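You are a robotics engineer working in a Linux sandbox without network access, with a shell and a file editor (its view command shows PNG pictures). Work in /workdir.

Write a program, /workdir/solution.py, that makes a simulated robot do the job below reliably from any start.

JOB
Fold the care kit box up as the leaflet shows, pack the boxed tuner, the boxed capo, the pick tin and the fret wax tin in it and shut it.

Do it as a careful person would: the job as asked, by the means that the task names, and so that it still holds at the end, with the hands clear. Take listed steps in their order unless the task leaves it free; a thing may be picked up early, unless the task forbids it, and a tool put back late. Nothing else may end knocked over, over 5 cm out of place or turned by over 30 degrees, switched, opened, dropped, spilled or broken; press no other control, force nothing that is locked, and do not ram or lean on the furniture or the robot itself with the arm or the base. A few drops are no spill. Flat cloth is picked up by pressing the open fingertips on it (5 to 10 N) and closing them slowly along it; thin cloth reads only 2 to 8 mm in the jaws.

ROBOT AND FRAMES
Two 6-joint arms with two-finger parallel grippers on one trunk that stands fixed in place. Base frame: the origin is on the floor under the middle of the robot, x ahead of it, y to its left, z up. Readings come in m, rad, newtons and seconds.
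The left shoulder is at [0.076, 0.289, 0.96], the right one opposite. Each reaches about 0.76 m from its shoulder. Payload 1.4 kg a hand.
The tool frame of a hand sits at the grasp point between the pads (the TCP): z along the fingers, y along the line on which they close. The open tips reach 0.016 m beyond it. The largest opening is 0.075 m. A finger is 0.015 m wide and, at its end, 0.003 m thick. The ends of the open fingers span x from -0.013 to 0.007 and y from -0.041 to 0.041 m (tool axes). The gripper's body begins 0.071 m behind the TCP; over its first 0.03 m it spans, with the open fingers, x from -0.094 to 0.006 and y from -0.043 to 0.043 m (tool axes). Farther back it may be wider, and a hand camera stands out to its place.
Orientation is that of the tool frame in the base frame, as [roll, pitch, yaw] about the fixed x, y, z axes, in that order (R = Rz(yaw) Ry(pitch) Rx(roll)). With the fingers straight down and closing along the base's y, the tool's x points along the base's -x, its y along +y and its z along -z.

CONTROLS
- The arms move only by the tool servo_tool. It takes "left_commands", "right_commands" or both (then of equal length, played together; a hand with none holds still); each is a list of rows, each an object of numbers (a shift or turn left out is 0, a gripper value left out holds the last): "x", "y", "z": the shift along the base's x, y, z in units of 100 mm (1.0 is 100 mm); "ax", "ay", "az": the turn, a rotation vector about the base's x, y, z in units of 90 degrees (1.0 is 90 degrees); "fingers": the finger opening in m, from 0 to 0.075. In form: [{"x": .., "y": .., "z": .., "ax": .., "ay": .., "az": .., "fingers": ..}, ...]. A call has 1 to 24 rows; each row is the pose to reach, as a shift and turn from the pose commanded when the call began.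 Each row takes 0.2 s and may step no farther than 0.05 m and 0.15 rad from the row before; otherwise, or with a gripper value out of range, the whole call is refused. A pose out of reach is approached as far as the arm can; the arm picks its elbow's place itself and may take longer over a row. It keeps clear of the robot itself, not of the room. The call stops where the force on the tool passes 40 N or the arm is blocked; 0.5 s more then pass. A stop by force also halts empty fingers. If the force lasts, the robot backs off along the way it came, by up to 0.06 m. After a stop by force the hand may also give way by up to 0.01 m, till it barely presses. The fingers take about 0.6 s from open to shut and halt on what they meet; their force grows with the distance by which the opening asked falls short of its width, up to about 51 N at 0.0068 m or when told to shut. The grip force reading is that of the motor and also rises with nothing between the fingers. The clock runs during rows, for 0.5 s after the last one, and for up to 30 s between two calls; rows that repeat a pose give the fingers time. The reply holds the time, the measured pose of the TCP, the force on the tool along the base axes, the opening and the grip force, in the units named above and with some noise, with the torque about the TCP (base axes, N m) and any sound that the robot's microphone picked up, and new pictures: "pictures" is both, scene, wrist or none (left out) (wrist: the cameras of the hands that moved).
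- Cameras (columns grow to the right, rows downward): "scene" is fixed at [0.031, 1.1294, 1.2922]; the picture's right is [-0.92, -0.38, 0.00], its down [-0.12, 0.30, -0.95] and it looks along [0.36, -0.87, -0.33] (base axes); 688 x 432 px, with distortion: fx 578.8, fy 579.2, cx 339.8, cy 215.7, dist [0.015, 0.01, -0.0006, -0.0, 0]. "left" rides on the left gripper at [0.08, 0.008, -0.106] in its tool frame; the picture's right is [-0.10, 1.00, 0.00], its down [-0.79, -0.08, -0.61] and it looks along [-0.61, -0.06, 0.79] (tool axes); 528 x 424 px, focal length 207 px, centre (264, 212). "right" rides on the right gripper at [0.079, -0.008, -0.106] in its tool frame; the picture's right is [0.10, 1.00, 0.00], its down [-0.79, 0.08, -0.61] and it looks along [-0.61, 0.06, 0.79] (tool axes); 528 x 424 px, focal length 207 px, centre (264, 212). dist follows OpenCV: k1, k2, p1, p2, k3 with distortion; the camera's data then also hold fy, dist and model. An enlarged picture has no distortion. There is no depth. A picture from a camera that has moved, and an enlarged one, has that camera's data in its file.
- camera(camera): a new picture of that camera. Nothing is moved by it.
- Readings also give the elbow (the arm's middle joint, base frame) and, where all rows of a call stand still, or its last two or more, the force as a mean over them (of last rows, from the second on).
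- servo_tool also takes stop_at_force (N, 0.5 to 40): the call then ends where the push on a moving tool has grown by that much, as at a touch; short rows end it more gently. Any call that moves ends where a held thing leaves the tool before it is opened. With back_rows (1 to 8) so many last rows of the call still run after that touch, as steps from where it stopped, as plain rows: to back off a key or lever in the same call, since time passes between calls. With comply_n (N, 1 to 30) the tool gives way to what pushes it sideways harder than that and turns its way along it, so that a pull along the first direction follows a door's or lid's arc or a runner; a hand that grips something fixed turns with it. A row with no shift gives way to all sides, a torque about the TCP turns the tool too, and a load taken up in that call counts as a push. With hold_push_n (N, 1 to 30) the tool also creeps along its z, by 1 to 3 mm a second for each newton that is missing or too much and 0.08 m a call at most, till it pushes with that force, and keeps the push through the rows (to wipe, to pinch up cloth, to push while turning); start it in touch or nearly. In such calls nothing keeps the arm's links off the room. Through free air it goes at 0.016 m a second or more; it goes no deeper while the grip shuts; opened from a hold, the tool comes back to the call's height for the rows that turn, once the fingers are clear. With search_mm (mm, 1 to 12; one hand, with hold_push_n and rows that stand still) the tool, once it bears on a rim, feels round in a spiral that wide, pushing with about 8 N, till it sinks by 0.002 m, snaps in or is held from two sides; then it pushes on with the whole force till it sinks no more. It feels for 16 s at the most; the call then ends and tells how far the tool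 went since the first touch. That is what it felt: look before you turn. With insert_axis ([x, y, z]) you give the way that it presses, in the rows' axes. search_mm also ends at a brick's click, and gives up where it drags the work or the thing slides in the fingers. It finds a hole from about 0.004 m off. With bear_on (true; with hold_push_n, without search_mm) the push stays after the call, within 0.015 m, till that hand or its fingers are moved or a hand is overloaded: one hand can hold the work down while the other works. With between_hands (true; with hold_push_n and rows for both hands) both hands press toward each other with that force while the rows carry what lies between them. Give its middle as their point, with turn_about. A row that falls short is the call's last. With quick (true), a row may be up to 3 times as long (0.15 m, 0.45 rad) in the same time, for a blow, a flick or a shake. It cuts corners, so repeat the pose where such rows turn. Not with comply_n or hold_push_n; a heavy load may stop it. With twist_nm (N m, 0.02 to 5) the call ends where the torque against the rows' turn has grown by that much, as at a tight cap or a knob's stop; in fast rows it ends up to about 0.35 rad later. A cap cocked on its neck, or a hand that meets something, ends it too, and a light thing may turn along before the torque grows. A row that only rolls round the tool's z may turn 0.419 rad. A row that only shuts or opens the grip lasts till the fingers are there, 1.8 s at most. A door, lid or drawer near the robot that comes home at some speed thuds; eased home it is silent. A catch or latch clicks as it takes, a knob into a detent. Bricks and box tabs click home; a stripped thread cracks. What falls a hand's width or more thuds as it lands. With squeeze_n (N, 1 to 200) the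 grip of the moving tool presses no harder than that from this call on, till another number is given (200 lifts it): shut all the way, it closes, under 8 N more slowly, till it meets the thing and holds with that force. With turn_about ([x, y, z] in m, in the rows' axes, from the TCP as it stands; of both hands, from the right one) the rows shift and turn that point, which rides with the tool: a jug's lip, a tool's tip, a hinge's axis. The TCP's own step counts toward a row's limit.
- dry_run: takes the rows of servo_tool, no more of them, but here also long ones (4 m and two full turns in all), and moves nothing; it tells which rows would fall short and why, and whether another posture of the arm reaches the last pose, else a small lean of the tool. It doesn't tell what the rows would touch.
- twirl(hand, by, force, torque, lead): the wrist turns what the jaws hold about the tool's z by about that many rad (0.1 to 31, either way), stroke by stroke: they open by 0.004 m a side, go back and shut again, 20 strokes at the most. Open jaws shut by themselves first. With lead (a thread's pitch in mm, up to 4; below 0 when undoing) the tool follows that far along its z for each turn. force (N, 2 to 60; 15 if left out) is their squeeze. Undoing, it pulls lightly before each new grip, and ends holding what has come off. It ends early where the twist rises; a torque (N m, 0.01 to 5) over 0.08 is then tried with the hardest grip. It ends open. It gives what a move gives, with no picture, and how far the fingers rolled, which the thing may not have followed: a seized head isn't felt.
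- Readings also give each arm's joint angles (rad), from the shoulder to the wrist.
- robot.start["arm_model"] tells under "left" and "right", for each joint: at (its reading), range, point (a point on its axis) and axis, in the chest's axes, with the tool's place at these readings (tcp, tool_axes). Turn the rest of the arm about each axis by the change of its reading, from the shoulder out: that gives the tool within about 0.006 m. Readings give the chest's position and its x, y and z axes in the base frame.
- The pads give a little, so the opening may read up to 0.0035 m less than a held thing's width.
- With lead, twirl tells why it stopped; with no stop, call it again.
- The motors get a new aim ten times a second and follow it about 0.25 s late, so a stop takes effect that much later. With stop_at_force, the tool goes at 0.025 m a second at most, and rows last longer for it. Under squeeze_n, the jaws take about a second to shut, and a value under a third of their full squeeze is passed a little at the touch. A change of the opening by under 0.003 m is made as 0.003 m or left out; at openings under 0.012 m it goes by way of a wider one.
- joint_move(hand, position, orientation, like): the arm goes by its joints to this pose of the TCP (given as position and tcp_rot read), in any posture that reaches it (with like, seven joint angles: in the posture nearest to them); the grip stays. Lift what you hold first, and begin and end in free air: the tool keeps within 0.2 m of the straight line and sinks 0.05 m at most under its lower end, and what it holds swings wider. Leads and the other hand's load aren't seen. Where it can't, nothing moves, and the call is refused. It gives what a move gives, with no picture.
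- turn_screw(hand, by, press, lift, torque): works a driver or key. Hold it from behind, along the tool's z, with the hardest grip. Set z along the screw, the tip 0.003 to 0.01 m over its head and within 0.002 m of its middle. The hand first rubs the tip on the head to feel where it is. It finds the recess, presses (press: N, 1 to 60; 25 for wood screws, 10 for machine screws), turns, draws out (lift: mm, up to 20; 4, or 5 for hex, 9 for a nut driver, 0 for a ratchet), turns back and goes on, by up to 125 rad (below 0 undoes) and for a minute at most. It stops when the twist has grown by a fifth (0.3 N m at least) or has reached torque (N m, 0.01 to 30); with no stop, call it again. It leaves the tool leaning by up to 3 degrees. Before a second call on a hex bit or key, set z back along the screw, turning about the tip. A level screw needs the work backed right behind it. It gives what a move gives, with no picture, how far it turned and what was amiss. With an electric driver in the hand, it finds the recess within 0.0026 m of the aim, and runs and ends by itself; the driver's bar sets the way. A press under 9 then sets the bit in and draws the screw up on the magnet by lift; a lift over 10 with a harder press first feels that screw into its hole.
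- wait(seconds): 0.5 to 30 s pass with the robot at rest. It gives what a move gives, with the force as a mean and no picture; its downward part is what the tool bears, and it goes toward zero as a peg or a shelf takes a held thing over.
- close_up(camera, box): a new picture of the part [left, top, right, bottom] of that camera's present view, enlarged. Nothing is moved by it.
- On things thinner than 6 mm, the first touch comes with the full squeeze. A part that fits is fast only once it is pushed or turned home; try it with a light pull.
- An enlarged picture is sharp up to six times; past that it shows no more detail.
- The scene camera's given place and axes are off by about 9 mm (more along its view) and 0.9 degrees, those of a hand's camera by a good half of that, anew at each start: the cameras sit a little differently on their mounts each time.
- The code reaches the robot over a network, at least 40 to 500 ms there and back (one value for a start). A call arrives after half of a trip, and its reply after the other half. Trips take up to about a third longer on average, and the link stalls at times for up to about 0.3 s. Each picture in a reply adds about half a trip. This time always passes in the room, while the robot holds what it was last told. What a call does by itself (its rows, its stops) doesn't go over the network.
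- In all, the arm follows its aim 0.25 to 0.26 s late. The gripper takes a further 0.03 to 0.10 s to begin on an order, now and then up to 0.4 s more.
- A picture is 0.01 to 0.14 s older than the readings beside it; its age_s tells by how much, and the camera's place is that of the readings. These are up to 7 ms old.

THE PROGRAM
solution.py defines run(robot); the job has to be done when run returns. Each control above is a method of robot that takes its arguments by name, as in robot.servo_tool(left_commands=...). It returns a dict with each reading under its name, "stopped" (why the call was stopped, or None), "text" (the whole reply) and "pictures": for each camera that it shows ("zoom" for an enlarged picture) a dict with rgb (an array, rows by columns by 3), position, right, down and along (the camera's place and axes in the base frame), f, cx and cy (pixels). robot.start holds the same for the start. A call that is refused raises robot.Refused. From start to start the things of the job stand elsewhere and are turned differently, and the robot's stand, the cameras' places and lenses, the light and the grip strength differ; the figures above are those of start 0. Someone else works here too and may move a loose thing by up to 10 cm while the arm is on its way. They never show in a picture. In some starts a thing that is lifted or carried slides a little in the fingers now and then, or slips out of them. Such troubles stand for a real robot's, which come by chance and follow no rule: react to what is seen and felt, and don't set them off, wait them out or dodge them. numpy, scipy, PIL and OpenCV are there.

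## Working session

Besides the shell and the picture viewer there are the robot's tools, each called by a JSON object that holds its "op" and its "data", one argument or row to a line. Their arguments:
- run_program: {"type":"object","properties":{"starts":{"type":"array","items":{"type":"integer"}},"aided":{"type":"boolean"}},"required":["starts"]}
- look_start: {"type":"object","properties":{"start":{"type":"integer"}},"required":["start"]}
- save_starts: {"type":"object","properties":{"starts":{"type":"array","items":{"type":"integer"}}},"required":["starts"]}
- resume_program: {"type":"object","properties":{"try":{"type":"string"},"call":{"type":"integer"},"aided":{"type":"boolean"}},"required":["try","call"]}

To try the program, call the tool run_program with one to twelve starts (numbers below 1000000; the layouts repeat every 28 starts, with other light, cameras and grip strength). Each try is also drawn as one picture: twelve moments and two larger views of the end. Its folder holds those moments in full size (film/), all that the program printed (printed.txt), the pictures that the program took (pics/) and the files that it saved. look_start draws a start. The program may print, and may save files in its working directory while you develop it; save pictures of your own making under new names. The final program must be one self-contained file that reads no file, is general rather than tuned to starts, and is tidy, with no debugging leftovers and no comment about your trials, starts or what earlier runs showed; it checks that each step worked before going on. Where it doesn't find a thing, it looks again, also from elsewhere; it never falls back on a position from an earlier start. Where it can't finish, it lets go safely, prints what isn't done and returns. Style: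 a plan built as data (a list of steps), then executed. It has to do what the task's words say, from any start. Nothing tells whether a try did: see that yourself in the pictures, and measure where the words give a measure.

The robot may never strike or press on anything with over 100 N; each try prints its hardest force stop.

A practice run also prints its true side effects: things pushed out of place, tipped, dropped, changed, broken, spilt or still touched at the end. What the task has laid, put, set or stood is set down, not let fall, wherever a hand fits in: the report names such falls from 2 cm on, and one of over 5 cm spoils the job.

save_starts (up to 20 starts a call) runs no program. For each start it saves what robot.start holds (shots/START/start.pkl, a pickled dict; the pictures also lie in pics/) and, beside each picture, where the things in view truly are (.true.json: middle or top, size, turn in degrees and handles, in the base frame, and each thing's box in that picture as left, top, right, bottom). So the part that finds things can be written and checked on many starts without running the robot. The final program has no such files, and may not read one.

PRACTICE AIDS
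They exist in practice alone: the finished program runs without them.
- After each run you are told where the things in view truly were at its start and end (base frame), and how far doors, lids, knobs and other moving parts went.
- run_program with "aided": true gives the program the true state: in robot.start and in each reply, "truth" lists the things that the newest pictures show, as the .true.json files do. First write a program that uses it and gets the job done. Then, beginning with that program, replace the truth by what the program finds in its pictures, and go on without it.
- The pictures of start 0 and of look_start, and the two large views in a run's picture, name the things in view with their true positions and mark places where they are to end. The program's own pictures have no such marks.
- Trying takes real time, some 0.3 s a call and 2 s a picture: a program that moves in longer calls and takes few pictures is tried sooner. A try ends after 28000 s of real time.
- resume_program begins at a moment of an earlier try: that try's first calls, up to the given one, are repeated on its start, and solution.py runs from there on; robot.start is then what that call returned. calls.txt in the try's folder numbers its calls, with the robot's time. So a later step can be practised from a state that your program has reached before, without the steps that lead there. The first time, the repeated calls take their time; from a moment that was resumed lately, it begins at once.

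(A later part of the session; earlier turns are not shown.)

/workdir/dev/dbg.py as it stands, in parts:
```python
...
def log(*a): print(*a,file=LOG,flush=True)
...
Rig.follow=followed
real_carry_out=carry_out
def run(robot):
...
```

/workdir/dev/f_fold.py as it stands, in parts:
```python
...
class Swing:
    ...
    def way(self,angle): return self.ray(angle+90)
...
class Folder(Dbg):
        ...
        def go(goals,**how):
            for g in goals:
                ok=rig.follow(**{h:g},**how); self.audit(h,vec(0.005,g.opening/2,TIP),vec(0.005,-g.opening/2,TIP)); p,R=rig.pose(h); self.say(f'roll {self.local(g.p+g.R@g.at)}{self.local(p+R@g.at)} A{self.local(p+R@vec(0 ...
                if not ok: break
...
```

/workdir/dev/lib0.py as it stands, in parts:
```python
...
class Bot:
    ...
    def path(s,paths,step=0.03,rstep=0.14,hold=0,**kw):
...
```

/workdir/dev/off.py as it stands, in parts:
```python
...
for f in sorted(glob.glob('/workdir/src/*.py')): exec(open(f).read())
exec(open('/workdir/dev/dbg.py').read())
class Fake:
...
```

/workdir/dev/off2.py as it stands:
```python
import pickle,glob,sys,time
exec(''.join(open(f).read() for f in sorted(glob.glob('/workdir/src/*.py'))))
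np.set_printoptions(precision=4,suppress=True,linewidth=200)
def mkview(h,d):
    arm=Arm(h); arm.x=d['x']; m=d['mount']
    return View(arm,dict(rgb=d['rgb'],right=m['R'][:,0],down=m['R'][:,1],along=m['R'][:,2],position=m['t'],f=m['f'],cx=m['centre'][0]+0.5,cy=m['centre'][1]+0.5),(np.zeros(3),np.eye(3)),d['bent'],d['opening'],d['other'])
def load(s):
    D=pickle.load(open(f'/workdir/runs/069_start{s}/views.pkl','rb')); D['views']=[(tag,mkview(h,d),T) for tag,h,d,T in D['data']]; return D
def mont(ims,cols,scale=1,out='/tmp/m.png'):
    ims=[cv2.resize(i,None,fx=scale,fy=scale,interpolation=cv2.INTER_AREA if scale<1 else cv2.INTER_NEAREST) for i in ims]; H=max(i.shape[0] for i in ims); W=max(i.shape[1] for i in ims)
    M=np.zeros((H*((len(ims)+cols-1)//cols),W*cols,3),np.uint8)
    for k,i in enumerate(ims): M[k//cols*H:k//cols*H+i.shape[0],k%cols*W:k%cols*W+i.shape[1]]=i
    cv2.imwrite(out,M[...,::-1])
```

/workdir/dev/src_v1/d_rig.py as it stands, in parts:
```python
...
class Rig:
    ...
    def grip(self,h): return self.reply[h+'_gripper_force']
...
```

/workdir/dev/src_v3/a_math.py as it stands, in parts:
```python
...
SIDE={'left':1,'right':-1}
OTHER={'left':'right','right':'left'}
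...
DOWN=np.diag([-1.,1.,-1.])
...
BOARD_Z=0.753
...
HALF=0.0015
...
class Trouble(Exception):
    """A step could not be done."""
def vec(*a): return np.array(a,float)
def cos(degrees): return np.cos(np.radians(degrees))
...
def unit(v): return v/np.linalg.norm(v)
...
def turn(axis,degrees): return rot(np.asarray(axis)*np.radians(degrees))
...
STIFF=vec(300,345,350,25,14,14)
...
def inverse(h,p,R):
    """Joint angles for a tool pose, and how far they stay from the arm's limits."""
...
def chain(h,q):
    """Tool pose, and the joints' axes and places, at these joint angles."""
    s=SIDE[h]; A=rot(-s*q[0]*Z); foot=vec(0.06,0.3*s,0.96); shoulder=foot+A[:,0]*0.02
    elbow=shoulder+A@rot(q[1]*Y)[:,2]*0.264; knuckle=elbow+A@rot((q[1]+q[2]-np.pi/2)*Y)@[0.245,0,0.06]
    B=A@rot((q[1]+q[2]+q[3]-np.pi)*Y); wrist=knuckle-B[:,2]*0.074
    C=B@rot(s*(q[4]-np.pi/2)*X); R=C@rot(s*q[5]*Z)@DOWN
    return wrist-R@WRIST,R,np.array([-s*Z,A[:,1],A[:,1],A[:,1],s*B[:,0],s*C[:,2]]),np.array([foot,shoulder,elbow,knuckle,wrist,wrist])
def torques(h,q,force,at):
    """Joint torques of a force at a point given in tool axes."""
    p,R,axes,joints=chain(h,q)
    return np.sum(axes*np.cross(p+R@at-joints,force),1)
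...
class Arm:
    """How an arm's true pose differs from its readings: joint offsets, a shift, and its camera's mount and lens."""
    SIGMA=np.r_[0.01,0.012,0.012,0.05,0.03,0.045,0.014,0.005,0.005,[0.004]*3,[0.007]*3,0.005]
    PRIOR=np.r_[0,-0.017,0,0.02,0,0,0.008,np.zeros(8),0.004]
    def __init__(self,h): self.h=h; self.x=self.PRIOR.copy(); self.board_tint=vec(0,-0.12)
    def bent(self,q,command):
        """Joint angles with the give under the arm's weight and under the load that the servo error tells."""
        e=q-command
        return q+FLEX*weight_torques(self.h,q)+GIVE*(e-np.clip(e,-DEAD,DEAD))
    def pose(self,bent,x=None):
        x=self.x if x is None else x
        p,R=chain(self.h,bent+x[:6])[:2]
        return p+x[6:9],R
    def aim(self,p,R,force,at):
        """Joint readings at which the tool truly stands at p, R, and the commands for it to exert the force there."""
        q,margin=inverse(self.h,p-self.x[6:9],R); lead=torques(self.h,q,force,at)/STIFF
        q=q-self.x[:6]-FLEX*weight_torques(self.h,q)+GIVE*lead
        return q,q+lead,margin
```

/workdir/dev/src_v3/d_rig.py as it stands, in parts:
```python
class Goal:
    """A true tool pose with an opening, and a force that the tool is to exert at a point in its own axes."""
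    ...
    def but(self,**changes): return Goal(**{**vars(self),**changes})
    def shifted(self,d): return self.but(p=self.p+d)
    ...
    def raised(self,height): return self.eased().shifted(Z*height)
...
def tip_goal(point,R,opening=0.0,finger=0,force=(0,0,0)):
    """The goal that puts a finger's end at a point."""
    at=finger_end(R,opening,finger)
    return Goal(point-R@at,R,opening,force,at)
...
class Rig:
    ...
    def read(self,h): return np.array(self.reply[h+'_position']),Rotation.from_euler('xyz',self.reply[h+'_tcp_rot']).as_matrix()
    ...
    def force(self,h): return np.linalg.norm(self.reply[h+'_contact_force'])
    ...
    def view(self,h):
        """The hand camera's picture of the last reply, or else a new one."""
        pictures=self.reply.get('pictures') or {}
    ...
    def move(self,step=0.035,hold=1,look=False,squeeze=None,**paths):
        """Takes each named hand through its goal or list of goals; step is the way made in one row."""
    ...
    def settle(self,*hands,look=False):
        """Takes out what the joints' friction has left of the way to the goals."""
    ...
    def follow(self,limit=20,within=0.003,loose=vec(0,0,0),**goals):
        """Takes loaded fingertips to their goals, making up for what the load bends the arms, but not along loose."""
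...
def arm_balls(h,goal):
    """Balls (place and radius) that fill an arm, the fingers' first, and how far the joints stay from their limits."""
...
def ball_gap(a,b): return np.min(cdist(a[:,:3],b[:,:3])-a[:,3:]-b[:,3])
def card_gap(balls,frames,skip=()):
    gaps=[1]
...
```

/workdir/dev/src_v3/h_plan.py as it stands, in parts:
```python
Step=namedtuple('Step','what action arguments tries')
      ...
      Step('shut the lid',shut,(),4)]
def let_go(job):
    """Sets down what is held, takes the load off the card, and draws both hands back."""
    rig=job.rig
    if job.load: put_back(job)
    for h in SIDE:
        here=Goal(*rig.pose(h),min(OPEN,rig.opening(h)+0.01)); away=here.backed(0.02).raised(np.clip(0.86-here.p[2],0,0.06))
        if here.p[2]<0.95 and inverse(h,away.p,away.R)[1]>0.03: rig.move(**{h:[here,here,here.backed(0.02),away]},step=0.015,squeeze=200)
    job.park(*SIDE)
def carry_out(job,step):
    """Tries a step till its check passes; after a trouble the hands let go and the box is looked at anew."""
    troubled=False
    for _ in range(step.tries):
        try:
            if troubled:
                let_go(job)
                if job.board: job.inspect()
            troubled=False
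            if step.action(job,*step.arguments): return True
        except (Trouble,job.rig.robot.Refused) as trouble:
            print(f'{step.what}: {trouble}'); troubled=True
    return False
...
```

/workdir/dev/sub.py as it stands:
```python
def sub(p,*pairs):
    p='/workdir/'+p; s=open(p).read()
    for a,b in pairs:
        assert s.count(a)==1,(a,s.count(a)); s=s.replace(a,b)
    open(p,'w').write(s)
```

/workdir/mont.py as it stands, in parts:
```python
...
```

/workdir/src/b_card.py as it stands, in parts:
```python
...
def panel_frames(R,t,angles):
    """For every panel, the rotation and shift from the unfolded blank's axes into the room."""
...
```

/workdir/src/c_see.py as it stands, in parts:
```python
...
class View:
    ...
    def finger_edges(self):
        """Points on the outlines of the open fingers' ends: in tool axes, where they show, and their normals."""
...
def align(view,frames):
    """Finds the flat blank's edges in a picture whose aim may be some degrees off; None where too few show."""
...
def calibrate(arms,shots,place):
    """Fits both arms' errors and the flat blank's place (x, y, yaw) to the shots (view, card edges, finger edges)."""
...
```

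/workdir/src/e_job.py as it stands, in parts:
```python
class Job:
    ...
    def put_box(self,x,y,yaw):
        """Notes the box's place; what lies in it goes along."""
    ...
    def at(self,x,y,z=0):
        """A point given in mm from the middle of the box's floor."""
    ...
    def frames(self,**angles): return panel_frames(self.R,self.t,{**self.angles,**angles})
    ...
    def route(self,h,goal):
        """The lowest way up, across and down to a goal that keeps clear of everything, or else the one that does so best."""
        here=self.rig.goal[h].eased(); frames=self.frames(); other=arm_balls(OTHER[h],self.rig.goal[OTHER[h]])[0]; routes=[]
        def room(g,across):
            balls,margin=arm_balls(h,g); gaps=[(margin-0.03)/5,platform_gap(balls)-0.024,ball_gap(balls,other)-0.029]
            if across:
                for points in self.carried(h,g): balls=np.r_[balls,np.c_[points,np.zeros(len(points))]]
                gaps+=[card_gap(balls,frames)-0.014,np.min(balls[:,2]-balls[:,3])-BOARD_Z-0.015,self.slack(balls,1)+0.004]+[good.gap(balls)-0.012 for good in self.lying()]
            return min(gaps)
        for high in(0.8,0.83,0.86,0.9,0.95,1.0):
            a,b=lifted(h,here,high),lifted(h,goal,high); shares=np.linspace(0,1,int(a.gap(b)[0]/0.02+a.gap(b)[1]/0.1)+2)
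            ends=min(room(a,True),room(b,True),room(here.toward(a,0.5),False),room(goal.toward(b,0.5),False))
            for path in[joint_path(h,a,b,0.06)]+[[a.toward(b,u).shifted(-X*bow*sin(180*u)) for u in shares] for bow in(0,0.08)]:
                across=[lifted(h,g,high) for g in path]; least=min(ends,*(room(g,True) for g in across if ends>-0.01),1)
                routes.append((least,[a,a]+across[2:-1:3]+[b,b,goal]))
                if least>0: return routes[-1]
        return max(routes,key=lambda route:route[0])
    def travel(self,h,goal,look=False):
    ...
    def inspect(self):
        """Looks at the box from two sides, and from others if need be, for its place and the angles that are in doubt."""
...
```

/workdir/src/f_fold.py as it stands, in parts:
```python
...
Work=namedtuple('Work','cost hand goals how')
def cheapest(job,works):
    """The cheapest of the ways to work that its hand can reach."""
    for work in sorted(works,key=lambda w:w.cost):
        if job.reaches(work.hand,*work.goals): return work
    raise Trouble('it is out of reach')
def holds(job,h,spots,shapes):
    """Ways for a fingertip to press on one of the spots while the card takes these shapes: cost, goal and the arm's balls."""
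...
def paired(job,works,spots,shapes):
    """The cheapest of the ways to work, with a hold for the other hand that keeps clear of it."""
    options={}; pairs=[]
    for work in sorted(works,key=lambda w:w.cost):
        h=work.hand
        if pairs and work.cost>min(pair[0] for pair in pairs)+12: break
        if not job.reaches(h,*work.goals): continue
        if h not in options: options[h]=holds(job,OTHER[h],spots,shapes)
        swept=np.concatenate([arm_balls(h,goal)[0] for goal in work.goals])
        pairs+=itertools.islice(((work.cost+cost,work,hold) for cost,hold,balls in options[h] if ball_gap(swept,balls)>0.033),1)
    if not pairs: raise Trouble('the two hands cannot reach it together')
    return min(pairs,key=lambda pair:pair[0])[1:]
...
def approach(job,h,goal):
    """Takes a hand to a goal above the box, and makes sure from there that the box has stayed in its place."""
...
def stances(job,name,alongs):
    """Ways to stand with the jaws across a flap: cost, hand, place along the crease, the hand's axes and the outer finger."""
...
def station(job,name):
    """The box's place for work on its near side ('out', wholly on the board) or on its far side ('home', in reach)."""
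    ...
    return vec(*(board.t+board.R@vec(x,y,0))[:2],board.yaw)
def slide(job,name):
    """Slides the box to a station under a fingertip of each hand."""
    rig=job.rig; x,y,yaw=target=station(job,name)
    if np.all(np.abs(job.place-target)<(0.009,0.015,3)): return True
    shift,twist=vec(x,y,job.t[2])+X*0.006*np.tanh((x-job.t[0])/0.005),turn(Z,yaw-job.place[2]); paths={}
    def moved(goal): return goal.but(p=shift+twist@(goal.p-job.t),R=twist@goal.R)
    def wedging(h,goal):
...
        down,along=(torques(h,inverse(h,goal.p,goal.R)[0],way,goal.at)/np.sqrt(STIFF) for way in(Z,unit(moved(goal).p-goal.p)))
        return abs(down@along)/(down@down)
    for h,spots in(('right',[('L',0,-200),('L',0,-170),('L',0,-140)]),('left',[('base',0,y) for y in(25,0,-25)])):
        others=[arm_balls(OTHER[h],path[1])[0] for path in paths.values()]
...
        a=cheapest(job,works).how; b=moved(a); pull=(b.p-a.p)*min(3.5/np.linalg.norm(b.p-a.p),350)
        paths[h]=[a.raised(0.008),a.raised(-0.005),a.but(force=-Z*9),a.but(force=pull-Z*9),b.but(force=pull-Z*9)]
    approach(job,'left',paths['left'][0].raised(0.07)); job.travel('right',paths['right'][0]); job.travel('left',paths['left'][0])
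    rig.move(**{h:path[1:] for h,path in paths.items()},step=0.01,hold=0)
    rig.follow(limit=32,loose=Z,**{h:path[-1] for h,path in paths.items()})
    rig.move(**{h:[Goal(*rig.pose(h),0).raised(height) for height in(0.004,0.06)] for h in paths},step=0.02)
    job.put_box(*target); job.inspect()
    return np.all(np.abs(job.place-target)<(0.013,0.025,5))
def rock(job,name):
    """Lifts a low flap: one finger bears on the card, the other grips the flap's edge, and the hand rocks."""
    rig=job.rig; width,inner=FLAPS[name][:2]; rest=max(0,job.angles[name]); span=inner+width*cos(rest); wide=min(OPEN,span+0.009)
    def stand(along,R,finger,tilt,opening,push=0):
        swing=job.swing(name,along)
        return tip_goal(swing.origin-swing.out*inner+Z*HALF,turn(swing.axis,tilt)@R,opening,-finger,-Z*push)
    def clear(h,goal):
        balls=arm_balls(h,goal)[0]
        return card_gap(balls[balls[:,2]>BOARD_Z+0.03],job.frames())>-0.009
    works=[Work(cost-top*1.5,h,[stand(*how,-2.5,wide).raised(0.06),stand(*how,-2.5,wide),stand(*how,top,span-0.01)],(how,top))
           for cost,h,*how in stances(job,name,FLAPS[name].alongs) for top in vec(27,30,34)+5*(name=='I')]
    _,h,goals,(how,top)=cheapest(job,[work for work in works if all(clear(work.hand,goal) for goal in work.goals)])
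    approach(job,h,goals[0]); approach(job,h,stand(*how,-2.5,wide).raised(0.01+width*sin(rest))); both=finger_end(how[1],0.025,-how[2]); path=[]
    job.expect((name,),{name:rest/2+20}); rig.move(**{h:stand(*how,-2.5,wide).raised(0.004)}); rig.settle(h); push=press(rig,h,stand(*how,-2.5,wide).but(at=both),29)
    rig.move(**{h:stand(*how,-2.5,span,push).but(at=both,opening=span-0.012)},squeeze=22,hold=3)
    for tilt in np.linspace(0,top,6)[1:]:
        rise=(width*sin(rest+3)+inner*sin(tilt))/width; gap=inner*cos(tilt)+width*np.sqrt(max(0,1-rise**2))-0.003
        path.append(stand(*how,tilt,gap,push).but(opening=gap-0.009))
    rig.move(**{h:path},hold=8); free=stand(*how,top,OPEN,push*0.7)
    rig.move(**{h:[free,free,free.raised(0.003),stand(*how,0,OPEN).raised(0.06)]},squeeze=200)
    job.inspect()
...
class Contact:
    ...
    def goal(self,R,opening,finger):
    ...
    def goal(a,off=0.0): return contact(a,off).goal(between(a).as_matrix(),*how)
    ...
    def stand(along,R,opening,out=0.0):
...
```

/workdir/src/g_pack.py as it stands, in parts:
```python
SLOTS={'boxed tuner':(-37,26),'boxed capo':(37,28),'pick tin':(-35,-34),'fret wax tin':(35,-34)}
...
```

```bash
cd /workdir && cat > /tmp/e.py <<'E'
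exec(open('/workdir/dev/sub.py').read())
sub('src/a_math.py',
("""joint offsets, a shift, and its camera's mount and lens.\"\"\"
    SIGMA=np.r_[0.01,0.012,0.012,0.05,0.03,0.045,0.014,0.005,0.005,[0.004]*3,[0.007]*3,0.005]
    PRIOR=np.r_[0,-0.017,0,0.02,0,0,0.008,np.zeros(8),0.004]
    def __init__(self,h): self.h=h; self.x=self.PRIOR.copy(); self.board_tint=vec(0,-0.12)
""","""joint offsets, a shift, and its camera's mount and lens.\"\"\"
    SIGMA=np.r_[0.01,0.012,0.012,0.055,0.03,0.05,0.0025,0.0025,0.002,[0.004]*3,[0.007]*3,0.005]
    PRIOR=np.r_[0,-0.014,0,0.02,np.zeros(11),0.004]
    def __init__(self,h):
        self.h=h; self.x=self.PRIOR.copy(); self.board_tint=vec(0,-0.12)
        self.home=vec(0.42,0.29*SIDE[h],0.8); q=inverse(h,self.home,DOWN)[0]; self.home_angles=self.bent(q,q)
    def shift(self,x):
        \"\"\"The shift that goes with the joint offsets: the readings are nearly true straight ahead of the shoulder.\"\"\"
        return x[6:9]+self.home-chain(self.h,self.home_angles+x[:6])[0]
"""),("return p+x[6:9],R","return p+self.shift(x),R"),("inverse(self.h,p-self.x[6:9],R)","inverse(self.h,p-self.shift(self.x),R)"))
E
python3 /tmp/e.py; cat > dev/cal4.py <<'E'
exec(open('/workdir/dev/off2.py').read())
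np.set_printoptions(precision=1)
def one(s):
    D=load(s); arms={h:Arm(h) for h in SIDE}; V=[v for tag,v,T in D['views']]; T=D['views'][0][2]
    for v in V: v.arm=arms[v.arm.h]
    b=[t for _,_,T in D['views'] for n,t in T.items() if n=='box'][0]; true=vec(*b['centre'][:2],b['yaw']%360-180); place=true+[0.008,-0.006,1]; t0=time.time()
    for _ in range(2):
        fr=panel_frames(turn(Z,place[2]),vec(*place[:2],BOARD_Z+HALF),{})
        shots=[(view,edges,view.finger_edges()) for view in V[:14] for edges in[align(view,fr)] if edges]
        place,miss=calibrate(arms,shots,place)
    return s,len(shots),round(miss,2),(place-true)*[1000,1000,1],*[a.x[6:12]*1000 for a in arms.values()],round(time.time()-t0)
import multiprocessing as mp
print([tag for tag,_,_ in load(2)['views']])
for r in mp.Pool(2).map(one,[2,3,4,9,11,13]): print(*r)
E
export OMP_NUM_THREADS=1 OPENBLAS_NUM_THREADS=1; python3 dev/cal4.py
```

```text
['over', 'over', 'boxed tuner', 'boxed tuner', 'boxed capo', 'boxed capo', 'over', 'over', 'pick tin', 'pick tin', 'fret wax tin', 'fret wax tin']
2 9 0.12 [-1.9  1.8 -0.2] [-0.5 -1.7  0.1 -2.8 -0.9 -0.4] [ 0.5  1.7  1.4  0.5  0.5 -2.6] 4
3 10 0.19 [-2.1 -2.3 -0.3] [ 0.  -2.6  2.   0.1  4.3 -4.2] [-0.   2.6 -2.   1.1 -1.9  5.3] 5
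4 10 0.16 [-0.6  0.3 -0.2] [ 0.  -0.7  0.   5.5 -3.1  0.4] [-0.   0.7  1.9 -3.7 -0.5  1.9] 5
9 11 0.14 [-1.7  0.5  0.4] [ -0.4  -1.8   0.6 -11.    2.2   7.6] [ 0.4  1.8  0.5  2.4  7.3 -0.1] 5
11 9 0.13 [-2.1  0.5 -0.2] [ -0.   -0.9   1.7  -0.3  -0.3 -12.2] [ 0.   0.9  0.6 -3.8 -4.3 -9.7] 5
13 7 0.12 [-2.   0.2  0.1] [-0.9 -2.1  2.   4.1  0.7  2.8] [ 0.9  2.1  0.4  3.4 -0.6 -3.5] 4
```

```bash
cd /workdir && sed -i 's/PRIOR=np.r_\[0,-0.014,0,0.02,np.zeros(11),0.004\]/PRIOR=np.r_[0,-0.014,0,0.02,0,0,0.002,np.zeros(8),0.004]/' src/a_math.py; for s in 0 8; do grep -E '^[0-9]+ |measure' runs/098_start$s/log.txt | sed -E 's/^([0-9]+) .*/|\1/; s/.*(\[[-0-9.]+, [-0-9.]+, [-0-9.]+\]) ?(WRONG)?$/\1/; s/\.0//g' | tr -d ' ' | tr '\n' ' '; echo; done; sed -n '/^30 pack/,/TROUBLE/p' runs/098_start0/log.txt | cut -c1-110
```

```text
|0 [487,24,0] |1 |2 |3 [461,30,-0] |4 [463,26,0] [462,24,0] |5 [460,22,0] [458,22,0] |6 [459,24,0] |7 [402,28,-0] |8 [399,29,-0] |9 [400,31,1] |10 [401,33,2] |11 [398,33,1] |12 [399,31,1] |13 [397,32,2] |14 [402,33,1] |15 [400,30,1] |16 [407,34,0] |17 [461,32,0] |18 [459,33,1] |19 [461,33,1] |20 [404,30,0] |21 [403,28,-2] |22 [409,23,-3] |23 [408,23,-4] |24 [411,25,-4] [412,21,-4] |25 [412,26,-5] |26 [422,89,-4] |27 |28 |29 |30 [422,91,-5] [423,90,-5] [422,91,-5] [423,90,-5] [422,91,-5] [422,89,-4] 
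|0 [384,74,1] |1 |2 |3 [395,33,0] |4 [398,32,1] [398,30,2] |5 [395,29,1] [398,29,1] |6 [398,29,1] |7 |8 #187servol14[502,65,780]F[-6,2,0]o71stoppedinrow4(lefthand):theforceonthetoolpasseditslimitat48N(thereadingsarefromafterthestop);thecommandedposeisnowthemeasuredone TROUBLE187Trouble('stoppedinrow4(lefthand):theforceonthetoolpasseditslimitat48N(thereadingsarefromafterthestop);thecommandedposeisnowthemeasuredone') [403,26,-0] [399,26,1] #231servol14[507,59,784]F[-3,2,6]o62stoppedinrow4(lefthand):theforceonthetoolpasseditslimitat49N(thereadingsarefromafterthestop);thecommandedposeisnowthemeasuredone TROUBLE231Trouble('stoppedinrow4(lefthand):theforceonthetoolpasseditslimitat49N(thereadingsarefromafterthestop);thecommandedposeisnowthemeasuredone') [403,26,0] [404,25,0] |9 [408,24,2] |10 [404,28,1] [402,26,1] |11 [400,28,2] |12 [403,25,1] |13 [400,26,2] |14 [397,24,1] |15 [391,26,2] |16 #416servol16[354,211,775]F[-3,-2,2]o0stoppedinrow11(lefthand):theforceonthetoolpasseditslimitat40N(thereadingsarefromafterthestop);thecommandedposeisnowthemeasuredone TROUBLE416Trouble('stoppedinrow11(lefthand):theforceonthetoolpasseditslimitat40N(thereadingsarefromafterthestop);thecommandedposeisnowthemeasuredone') [395,32,2] [389,15,2] [391,-29,3] 
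30 pack the fret wax tin call 617 941s
    # 618 servo r24 [383, -253, 969] F[5, 1, 1] o75  
    # 619 servo r17 [385, -440, 819] F[-1, 0, 2] o75  
    # 620 servo r2 [385, -440, 818] F[-5, 2, 1] o75  
  620 spot fret wax tin True [ 385. -444.  749.] box [   6.1 -535.4   -7. ] tilt 0 [ 1. -2. -0.] 0
    # 621 servo r4 [380, -439, 771] F[-5, 3, 2] o56  
    # 622 servo r2 [383, -440, 770] F[-4, 2, 2] o56  
    # 623 servo r1 [382, -440, 767] F[-3, -1, 10] o56  
    # 624 servo r5 [382, -440, 763] F[4, -2, 4] o43  
  TROUBLE 624 Trouble('the right hand has no clear way')
```

```bash
cd /workdir && sed -n '/^29 pack/,/^30 pack/p' runs/098_start10/log.txt | grep -v False | cut -c1-120 | head -18; sed -n '/^2 clear/,/^3 sl/p' runs/098_start4/log.txt | grep -E 'spot|TROUB|stopp' | grep -v False | cut -c1-130; sed -n '/^26 raise/,/^27 pack/p' runs/098_start0/log.txt | cut -c1-100 | head -14
```

```text
29 pack the pick tin call 585 898s
    # 586 servo l18 [349, 423, 946] F[4, 1, 2] o75  
    # 587 servo r10 [375, -402, 828] F[0, 0, 2] o75  
    # 588 servo r2 [375, -402, 828] F[0, 0, 1] o75  
  588 spot pick tin True [ 375. -397.  762.] box [ -34.2 -419.     5.6] tilt 0 [ 4. -2.  1.] 0
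    # 589 servo r4 [376, -403, 783] F[-1, 0, 2] o75  
    # 590 servo r2 [375, -402, 778] F[-5, 1, 2] o75  
    # 591 servo r1 [374, -402, 772] F[0, 0, 2] o75  
    # 592 servo r5 [376, -402, 770] F[-2, -1, 1] o0  
    # 593 servo r5 [377, -402, 831] F[2, -1, -2] o74  
  TROUBLE 593 Trouble('the pick tin is not between the fingers')
    # 594 servo l6 [346, 422, 960] F[0, 0, -2] o75  
    # 595 servo r7 [377, -402, 878] F[0, 0, -3] o74  
    # 596 servo l6 [349, 422, 948] F[2, 1, 1] o75  
    # 597 servo r9 [346, -428, 949] F[1, 1, -2] o74  
    # 598 servo r21 [419, -76, 913] F[0, 0, 2] o74  
    # 599 servo r2 [420, -75, 913] F[0, 1, 2] o74  
    # 600 servo r21 [344, -424, 951] F[0, 0, 1] o74  
  27 spot boxed tuner True [528. 225. 764.] box [ 37.1 217.9   7.9] tilt 0 [-1. -1. -0.] 0
  38 spot boxed tuner trace [397. 405. 751.] box [-89.3 400.8  -5. ] [-3.  1.  0.] 0
  40 spot boxed capo True [363. 206. 762.] box [-127.9  202.6    6.1] tilt 0 [ 0. -2.  0.] 0
    # 45 servo l17 [469, 294, 814] F[1, 0, 1] o20 stopped in row 8 (left hand): the held thing left the tool; the commanded pose i
  TROUBLE 45 Trouble('stopped in row 8 (left hand): the held thing left the tool; the commanded pose is now the measured one')
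  55 spot boxed capo True [434. 257. 762.] box [-55.9 251.8   6.2] tilt 0 [-1. -2.  0.] 0
  57 spot boxed capo True [435. 257. 762.] box [-54.9 252.2   6.2] tilt 0 [-0. -1.  0.] 0
  68 spot boxed capo trace [502. 437. 749.] box [ 15.8 429.6  -7. ] [-2.  2.  0.] 0
26 raise the back wall call 555 846s
    # 556 servo l21 [338, 424, 948] F[0, 0, -2] o75  
    # 557 servo r14 [380, -273, 865] F[-4, 0, 1] o0  
    # 558 servo r2 [382, -272, 865] F[0, 0, 0] o0  
  558 confirm [-0.3, 1.7, -0.1] [2, 0, 0]
    # 559 servo l19 [410, 64, 784] F[-2, 2, 1] o0  
    # 560 servo l5 [409, 63, 771] F[0, 0, 9] o0  
    # 561 servo l2 [408, 63, 770] F[-2, 2, 13] o0  
    # 562 servo r24 [400, -36, 948] F[-5, -4, -1] o0  
    # 563 servo r2 [400, -36, 948] F[-5, -4, -1] o0  
    # 564 servo r2 [400, -37, 946] F[-5, -3, -1] o0  
    #f 564 r True want [ -0. -60. 172.] is [ -0. -59. 174.] [-5. -3. -1.]
    # 565 wait  
    # 566 servo r14 [386, -230, 927] F[1, 1, -3] o0  
```

```bash
cd /workdir && sed -n '/^29 pack/,/^30 pack/p' runs/098_start10/log.txt | grep 'spot' | cut -c1-120;  sed -n '/^26 raise/,/^27 pack/p' runs/098_start0/log.txt | cut -c1-100 | sed -n '15,24p'; python3 mont.py 2 0.55 runs/098_start0/fit_555.jpg $(ls runs/098_start0/fit_57*.jpg | head -1)
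```

```text
  588 spot pick tin True [ 375. -397.  762.] box [ -34.2 -419.     5.6] tilt 0 [ 4. -2.  1.] 0
  605 spot pick tin False
  607 spot pick tin True [ 466. -378.  762.] box [  55.9 -401.1    5.5] tilt 0 [3. 0. 1.] 0
  609 spot pick tin True [ 467. -379.  762.] box [  57.  -402.     5.5] tilt 0 [ 4. -1.  1.] 0
  620 spot pick tin trace [377. -10. 764.] box [-34.9 -34.1   8.5] [ 2. -0.  0.] 0
    # 567 servo r12 [339, -418, 949] F[-1, 0, -2] o75  
    # 568 servo l19 [338, 426, 947] F[4, 2, 0] o75  
    # 569 servo l20 [364, -32, 866] F[-1, 1, 3] o75  
    # 570 servo l2 [364, -32, 866] F[0, 1, 2] o75  
    # 571 servo l15 [358, -74, 871] F[-3, 5, -1] o75  
    # 572 servo l2 [358, -74, 871] F[-3, 4, 0] o75  
  572 measure True [1, -1, 0] B=41/41 [422.0, 89.0, -4.0] 
27 pack the boxed tuner call 572 884s
```

View /tmp/m.png

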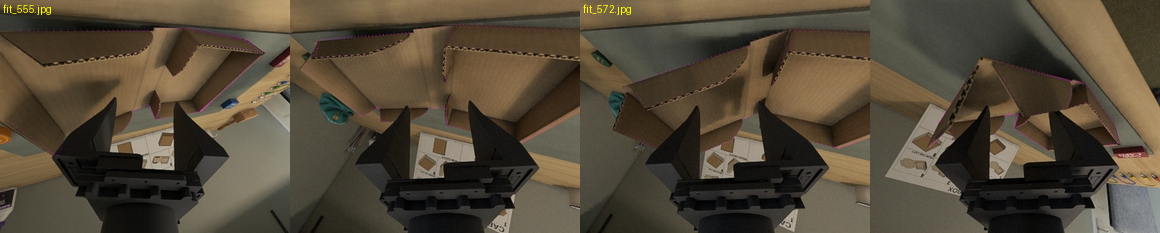

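```bash
cd /workdir && python3 - <<'E'
import re
exec(open('/workdir/dev/sub.py').read())
s=open('src/f_fold.py').read(); a=s.index('def slide(job,name):'); b=s.index('def rock(job,name):')
s=s[:a]+'''def push_along(job,moved):
    """Slides the blank under a fingertip of each hand; moved tells where a goal on it is to go."""
    rig=job.rig; paths={}
    def wedging(h,goal):
        """How much harder the fingertip bears down for each newton with which it pushes along the way."""
        down,along=(torques(h,inverse(h,goal.p,goal.R)[0],way,goal.at)/np.sqrt(STIFF) for way in(Z,unit(moved(goal).p-goal.p)))
        return abs(down@along)/(down@down)
    for h,spots in(('right',[('L',0,-200),('L',0,-170),('L',0,-140)]),('left',[('base',0,y) for y in(25,0,-25)])):
        others=[arm_balls(OTHER[h],path[1])[0] for path in paths.values()]
        works=[Work(cost+12*wedging(h,goal),h,[moved(goal),moved(goal).raised(0.06)],goal) for cost,goal,balls in holds(job,h,spots,[job.frames()]) if all(ball_gap(balls,other)>0.035 for other in others)]
        a=cheapest(job,works).how; b=moved(a); b=b.shifted(X*0.006*np.tanh((b.p-a.p)[0]/0.005)); pull=(b.p-a.p)*min(3.5/np.linalg.norm(b.p-a.p),350)
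        paths[h]=[a.raised(0.008),a.raised(-0.005),a.but(force=-Z*9),a.but(force=pull-Z*9),b.but(force=pull-Z*9)]
    approach(job,'left',paths['left'][0].raised(0.07)); job.travel('right',paths['right'][0]); job.travel('left',paths['left'][0])
    rig.move(**{h:path[1:] for h,path in paths.items()},step=0.01,hold=0)
    rig.follow(limit=32,loose=Z,**{h:path[-1] for h,path in paths.items()})
    rig.move(**{h:[Goal(*rig.pose(h),0).raised(height) for height in(0.004,0.06)] for h in paths},step=0.02)
def drag(job,moved):
    """Takes the box by its locked front wall and draws it along; moved tells where a goal on it is to go."""
    rig=job.rig; grips=[(cost,h,tip_goal(job.at(along,72,32),R,0.036)) for cost,h,along,R,_ in stances(job,'W',[('left',0),('right',0)])]
    works=[Work(cost,h,[grip.raised(0.06),grip,moved(grip),moved(grip).raised(0.06)],None) for cost,h,grip in grips if card_gap(arm_balls(h,grip)[0],job.frames())>0.003]
    _,h,(above,grip,end,clear),_=cheapest(job,works)
    approach(job,h,above); rig.move(**{h:grip},step=0.02,hold=0); rig.move(**{h:grip.but(opening=0.0)},squeeze=12,hold=5)
    rig.move(**{h:end.raised(0.002).but(opening=0.0)},step=0.015); rig.settle(h); rig.move(**{h:[end]*4+[clear]},step=0.02,squeeze=200)
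def keep_station(job,name):
    """Brings the box to a station unless it lies there already, or no hand can get at it."""
    for _ in range(3):
        x,y,yaw=target=station(job,name); twist=turn(Z,yaw-job.place[2])
        if np.all(np.abs(job.place-target)<(0.012,0.022,5.5)): return
        try: (drag if job.angles['W']>78 else push_along)(job,lambda goal:goal.but(p=vec(x,y,job.t[2])+twist@(goal.p-job.t),R=twist@goal.R))
        except OutOfReach: return
        job.put_box(*target); job.inspect()
'''+s[b:]
open('src/f_fold.py','w').write(s)
sub('src/f_fold.py',("raise Trouble('it is out of reach')","raise OutOfReach('it is out of reach')"),("raise Trouble('the two hands cannot","raise OutOfReach('the two hands cannot"),
("-how[2]); path=[]\n","-how[2])\n"),
("""        path.append(stand(*how,tilt,gap,push).but(opening=gap-0.009))
    rig.move(**{h:path},hold=8); free=stand""","""        push-=max(0,rig.force(h)-31)*0.75; rig.move(**{h:stand(*how,tilt,gap,push).but(opening=gap-0.009)},hold=8*(tilt==top))
    free=stand"""))
sub('src/a_math.py',('def vec(*a)','''class OutOfReach(Trouble):
    """No posture of the arms will do for a step."""
def vec(*a)'''))
sub('src/e_job.py',('for bow in(0,0.08)','for bow in(0,0.08,0.15)'))
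s=open('src/h_plan.py').read(); a=s.index('def let_go')
s='''Step=namedtuple('Step','what station action arguments tries')
PLAN=[Step('find the blank',None,find_blank,(),3),
      Step('find the goods',None,find_goods,(),3),
      Step('clear the way',None,clear_way,(),6),
      Step('start the inner wall','out',pry,('I',),7),
      Step('start the near side','out',pry,('N',),7),
      Step('fold the near side up','out',fold_over,('N',),4),
      Step('start the far side','home',pry,('F',),7),
      Step('fold the far side up','home',fold_over,('F',),4),
      Step('fold the far front ear in','home',fold_ear,('FF',),4),
      Step('fold the near front ear in','home',fold_ear,('NF',),4),
      Step('fold the far back ear in','home',fold_ear,('FB',),4),
      Step('fold the near back ear in','home',fold_ear,('NB',),4),
      Step('stand the far side up','home',set_upright,('F',),3),
      Step('stand the near side up','home',set_upright,('N',),3),
      Step('roll the front wall over','home',roll_front,(),6),
      Step('start the near wing','out',pry,('NW',),7),
      Step('fold the near wing up','out',fold_over,('NW',),4),
      Step('start the far wing','home',pry,('FW',),7),
      Step('fold the far wing up','home',fold_over,('FW',),4),
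      Step('start the lid flap','home',pry,('LF',),7),
      Step('fold the lid flap up','home',fold_over,('LF',),4),
      Step('start the back wall','home',start_back,(),4),
      Step('raise the back wall','home',raise_back,(),4),
      *(Step(f'pack the {name}','home',pack,(name,),7) for name in SLOTS),
      Step('check the packing','home',check_packing,(),4),
      Step('shut the lid','home',shut,(),5)]
'''+s[a:]
s=s.replace("            troubled=False\n            if step.action","            troubled=False\n            if step.station: keep_station(job,step.station)\n            if step.action")
open('src/h_plan.py','w').write(s)
sub('dev/dbg.py',("real_carry_out=carry_out","""real_carry_out=carry_out; real_keep=keep_station
def keep_station(job,name):
    n=job.spy.n; before=job.place
    try: real_keep(job,name)
    except Exception as e: log('  TROUBLE in slide',job.spy.n,repr(e)); raise
    if job.spy.n>n: log('  slid',((before-station(job,name))*[1000,1000,1]).round().astype(int).tolist(),'>',((job.place-station(job,name))*[1000,1000,1]).round().astype(int).tolist())"""))
E
cat dev/fake.py | head -40
```

```text
"""Kinematic dry run of the plan: python3 dev/fake.py START..."""
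exec(open('/workdir/dev/off2.py').read())
import json,traceback
class FakeRobot:
    class Refused(Exception): pass
    def __init__(s):
        s.pose={h:(vec(0.34,0.42*SIDE[h],0.95),DOWN) for h in SIDE}; s.o={h:OPEN for h in SIDE}; s.job=None; s.start=s.reply(); s.rows=0; s.log=[]
    def reply(s):
        r={'stopped':None,'text':'','pictures':{},'heard':'click'}
        for h,(p,R) in s.pose.items(): r.update({h+'_position':p,h+'_tcp_rot':Rotation.from_matrix(R).as_euler('xyz'),h+'_opening':s.o[h] or (s.job.width if s.job else 0),h+'_gripper_force':0,h+'_contact_force':[0,0,0]})
        return r
    def servo_tool(s,**a):
        start=dict(s.pose); n=max(len(a.get(h+'_commands',[])) for h in SIDE)
        for i in range(n):
            for h in SIDE:
                if h+'_commands' in a:
                    r=a[h+'_commands'][i]; p,R=start[h]
                    s.pose[h]=(p+vec(r['x'],r['y'],r['z'])/10,rot(vec(r['ax'],r['ay'],r['az'])*np.pi/2)@R); s.o[h]=r['fingers']
            s.log.append({h:Goal(*s.pose[h],s.o[h]) for h in SIDE}); s.rows+=1
        return s.reply()
    def wait(s,**a): return s.reply()
Rig.follow=lambda s,limit=0,within=0,loose=0,**g:(s.move(**g),1)[1]
Rig.view=lambda s,h:1
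Arm.aim=lambda s,p,R,f,at:(lambda q,m:(q,q,m))(*inverse(s.h,p,R))
Arm.pose=lambda s,b,x=None:chain(s.h,b)[:2]
Arm.bent=lambda s,q,c:q
D=load(3); SIGHTS={}
for _,v,_ in D['views']: v.other=(vec(0,0,5),DOWN,OPEN); SIGHTS[v.arm.h]=(v.on_tool(),v.hidden(6))
real_best=best_carry
def best_carry(job,good,places,hands=SIDE):
    b=real_best(job,good,places,hands)
    if b:
        job.width=b[1].width; job.note.add(f"{good.name[-5:]}:{b[1].hand[0]}c{b[0]:.0f}{'S' if places[0][2] is None else ''}")
    return b
class Fake(Job):
    width=0
    def measure(s,*a): s.expect(); return True
    def confirm(s,h): pass
    def seek(s,g): pass
    def spot(s,view,good,near=None): return True
```

```bash
cd /workdir && sed -i 's/    def seek(s,g): pass/    def seek(s,g): pass\n    def trace(s,v,g): return True/' dev/fake.py; sed -n '41,$p' dev/fake.py | cut -c1-200
```

```text
    def spot(s,view,good,near=None): return True
    def route(s,h,goal):
        r=Job.route(s,h,goal); s.worst=min(s.worst,r[0]); return r
def layout(n):
    T={t['name']:t for f in glob.glob(f'/workdir/shots/{n}/pics/*.true.json') for t in json.load(open(f))['things']}
    T.setdefault('packing board',dict(centre=[0.482,0.126],yaw=-90)); return T
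def dry(T,steps=None):
    r=FakeRobot(); j=Fake(r); r.job=j; j.sights=SIGHTS; b=T['care kit box']; j.put_box(*b['centre'][:2],b['yaw']%360-180); b=T['packing board']; j.board=Board(*b['centre'][:2],(b['yaw']+180)%180-90); 
    for n,g in j.goods.items():
        t=T.get(n,dict(centre=j.board.t+[0.05,0.33*(1 if 'boxed' in n else -1)+0.04*('tuner' in n or 'pick' in n),0]+X*0.08*('pick' in n or 'tuner' in n),yaw=20)); g.R=turn(Z,t['yaw']); g.p=vec(*t['ce
        z,tip=list(j.board.rests(g.p,g.solid@g.R.T))[-1 if t.get('tilt') else 0]; g.p[2]=z; g.R=tip@g.R
    for k,step in enumerate(PLAN):
        if k<2 or (steps and k not in steps): continue
        j.worst=1; t1=time.time()
        try:
            for i in range(3):
                if step.action(j,*step.arguments): break
            else: out.append(f'{step.what}: check')
        except Trouble as e:
            out.append(f'{k} {step.what}: {e} @{traceback.extract_tb(e.__traceback__)[1].lineno}')
            if j.load: j.load.good.p=j.load.origin; j.load=None
            for h in SIDE: r.pose[h]=(parked(h).p,DOWN); j.rig.goal[h]=parked(h); j.rig.command[h]=r.pose[h]
            if step.action in(fold_over,fold_ear): j.angles[step.arguments[0]]=80
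            if step.action is pry: j.angles[step.arguments[0]]=16
            if step.action is roll_front: j.angles.update(LOCKED)
        g=[1,1]
        for row in r.log:
            a,b=(arm_balls(h,row[h])[0] for h in SIDE); g=[min(g[0],ball_gap(a,b)),min(g[1],platform_gap(a),platform_gap(b))]
        r.log=[]
        if g[0]<0.027 or g[1]<0.022 or j.worst<-0.003 or time.time()-t1>25: out.append(f'{k} {step.what}: arms {g[0]*1000:.0f} platform {g[1]*1000:.0f} route {j.worst*1000:.0f} {time.time()-t1:.0f}s')
    print(' home',station(j,'home').round(3),f'{time.time()-t0:.0f}s rows {r.rows}',sorted(j.note),*out,sep='\n     ' if out else ' ',flush=True)
    return j
if __name__=='__main__':
    for n in sys.argv[1:]: print(n,end=''); dry(layout(int(n)))
```

```bash
cd /workdir && sed -i 's/^                if step.action(j,\*step.arguments): break/                if step.station: keep_station(j,step.station)\n                if step.action(j,*step.arguments): break/' dev/fake.py; export OMP_NUM_THREADS=1 OPENBLAS_NUM_THREADS=1; (python3 dev/fake.py 0 3 13 > /tmp/f1 2>&1 & python3 dev/fake.py 8 11 6 > /tmp/f2 2>&1; wait); cat /tmp/f1 /tmp/f2 | cut -c1-160; ./mk "CHEAT=False"
```

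```text
0 home [0.402 0.03  0.   ] 28s rows 4333 [' capo:lc10S', ' capo:lc8', 'k tin:rc3', 'tuner:lc6', 'x tin:rc7']
3 home [0.375 0.055 1.   ] 28s rows 4355 [' capo:lc45', ' capo:lc9', 'k tin:rc19S', 'k tin:rc2', 'tuner:lc8', 'x tin:rc3', 'x tin:rc9S']
13 home [0.39 0.03 0.  ] 26s rows 4058 [' capo:lc14', 'k tin:rc2', 'tuner:lc7', 'x tin:rc20S', 'x tin:rc4']
8 home [0.378 0.03  0.   ] 26s rows 4241 [' capo:lc10', ' capo:lc14S', 'k tin:rc16S', 'k tin:rc4', 'tuner:lc4', 'x tin:rc16S', 'x tin:rc5']
11 home [0.402 0.047 1.   ] 29s rows 4621 [' capo:lc17', 'k tin:rc19S', 'k tin:rc3', 'tuner:lc42', 'x tin:rc29S', 'x tin:rc4']
6 home [0.402 0.066 0.   ] 29s rows 4553 [' capo:lc12', ' capo:lc18S', 'k tin:rc1', 'k tin:rc17S', 'tuner:lc56S', 'tuner:lc6', 'x tin:rc30S', 'x tin:rc5']
```

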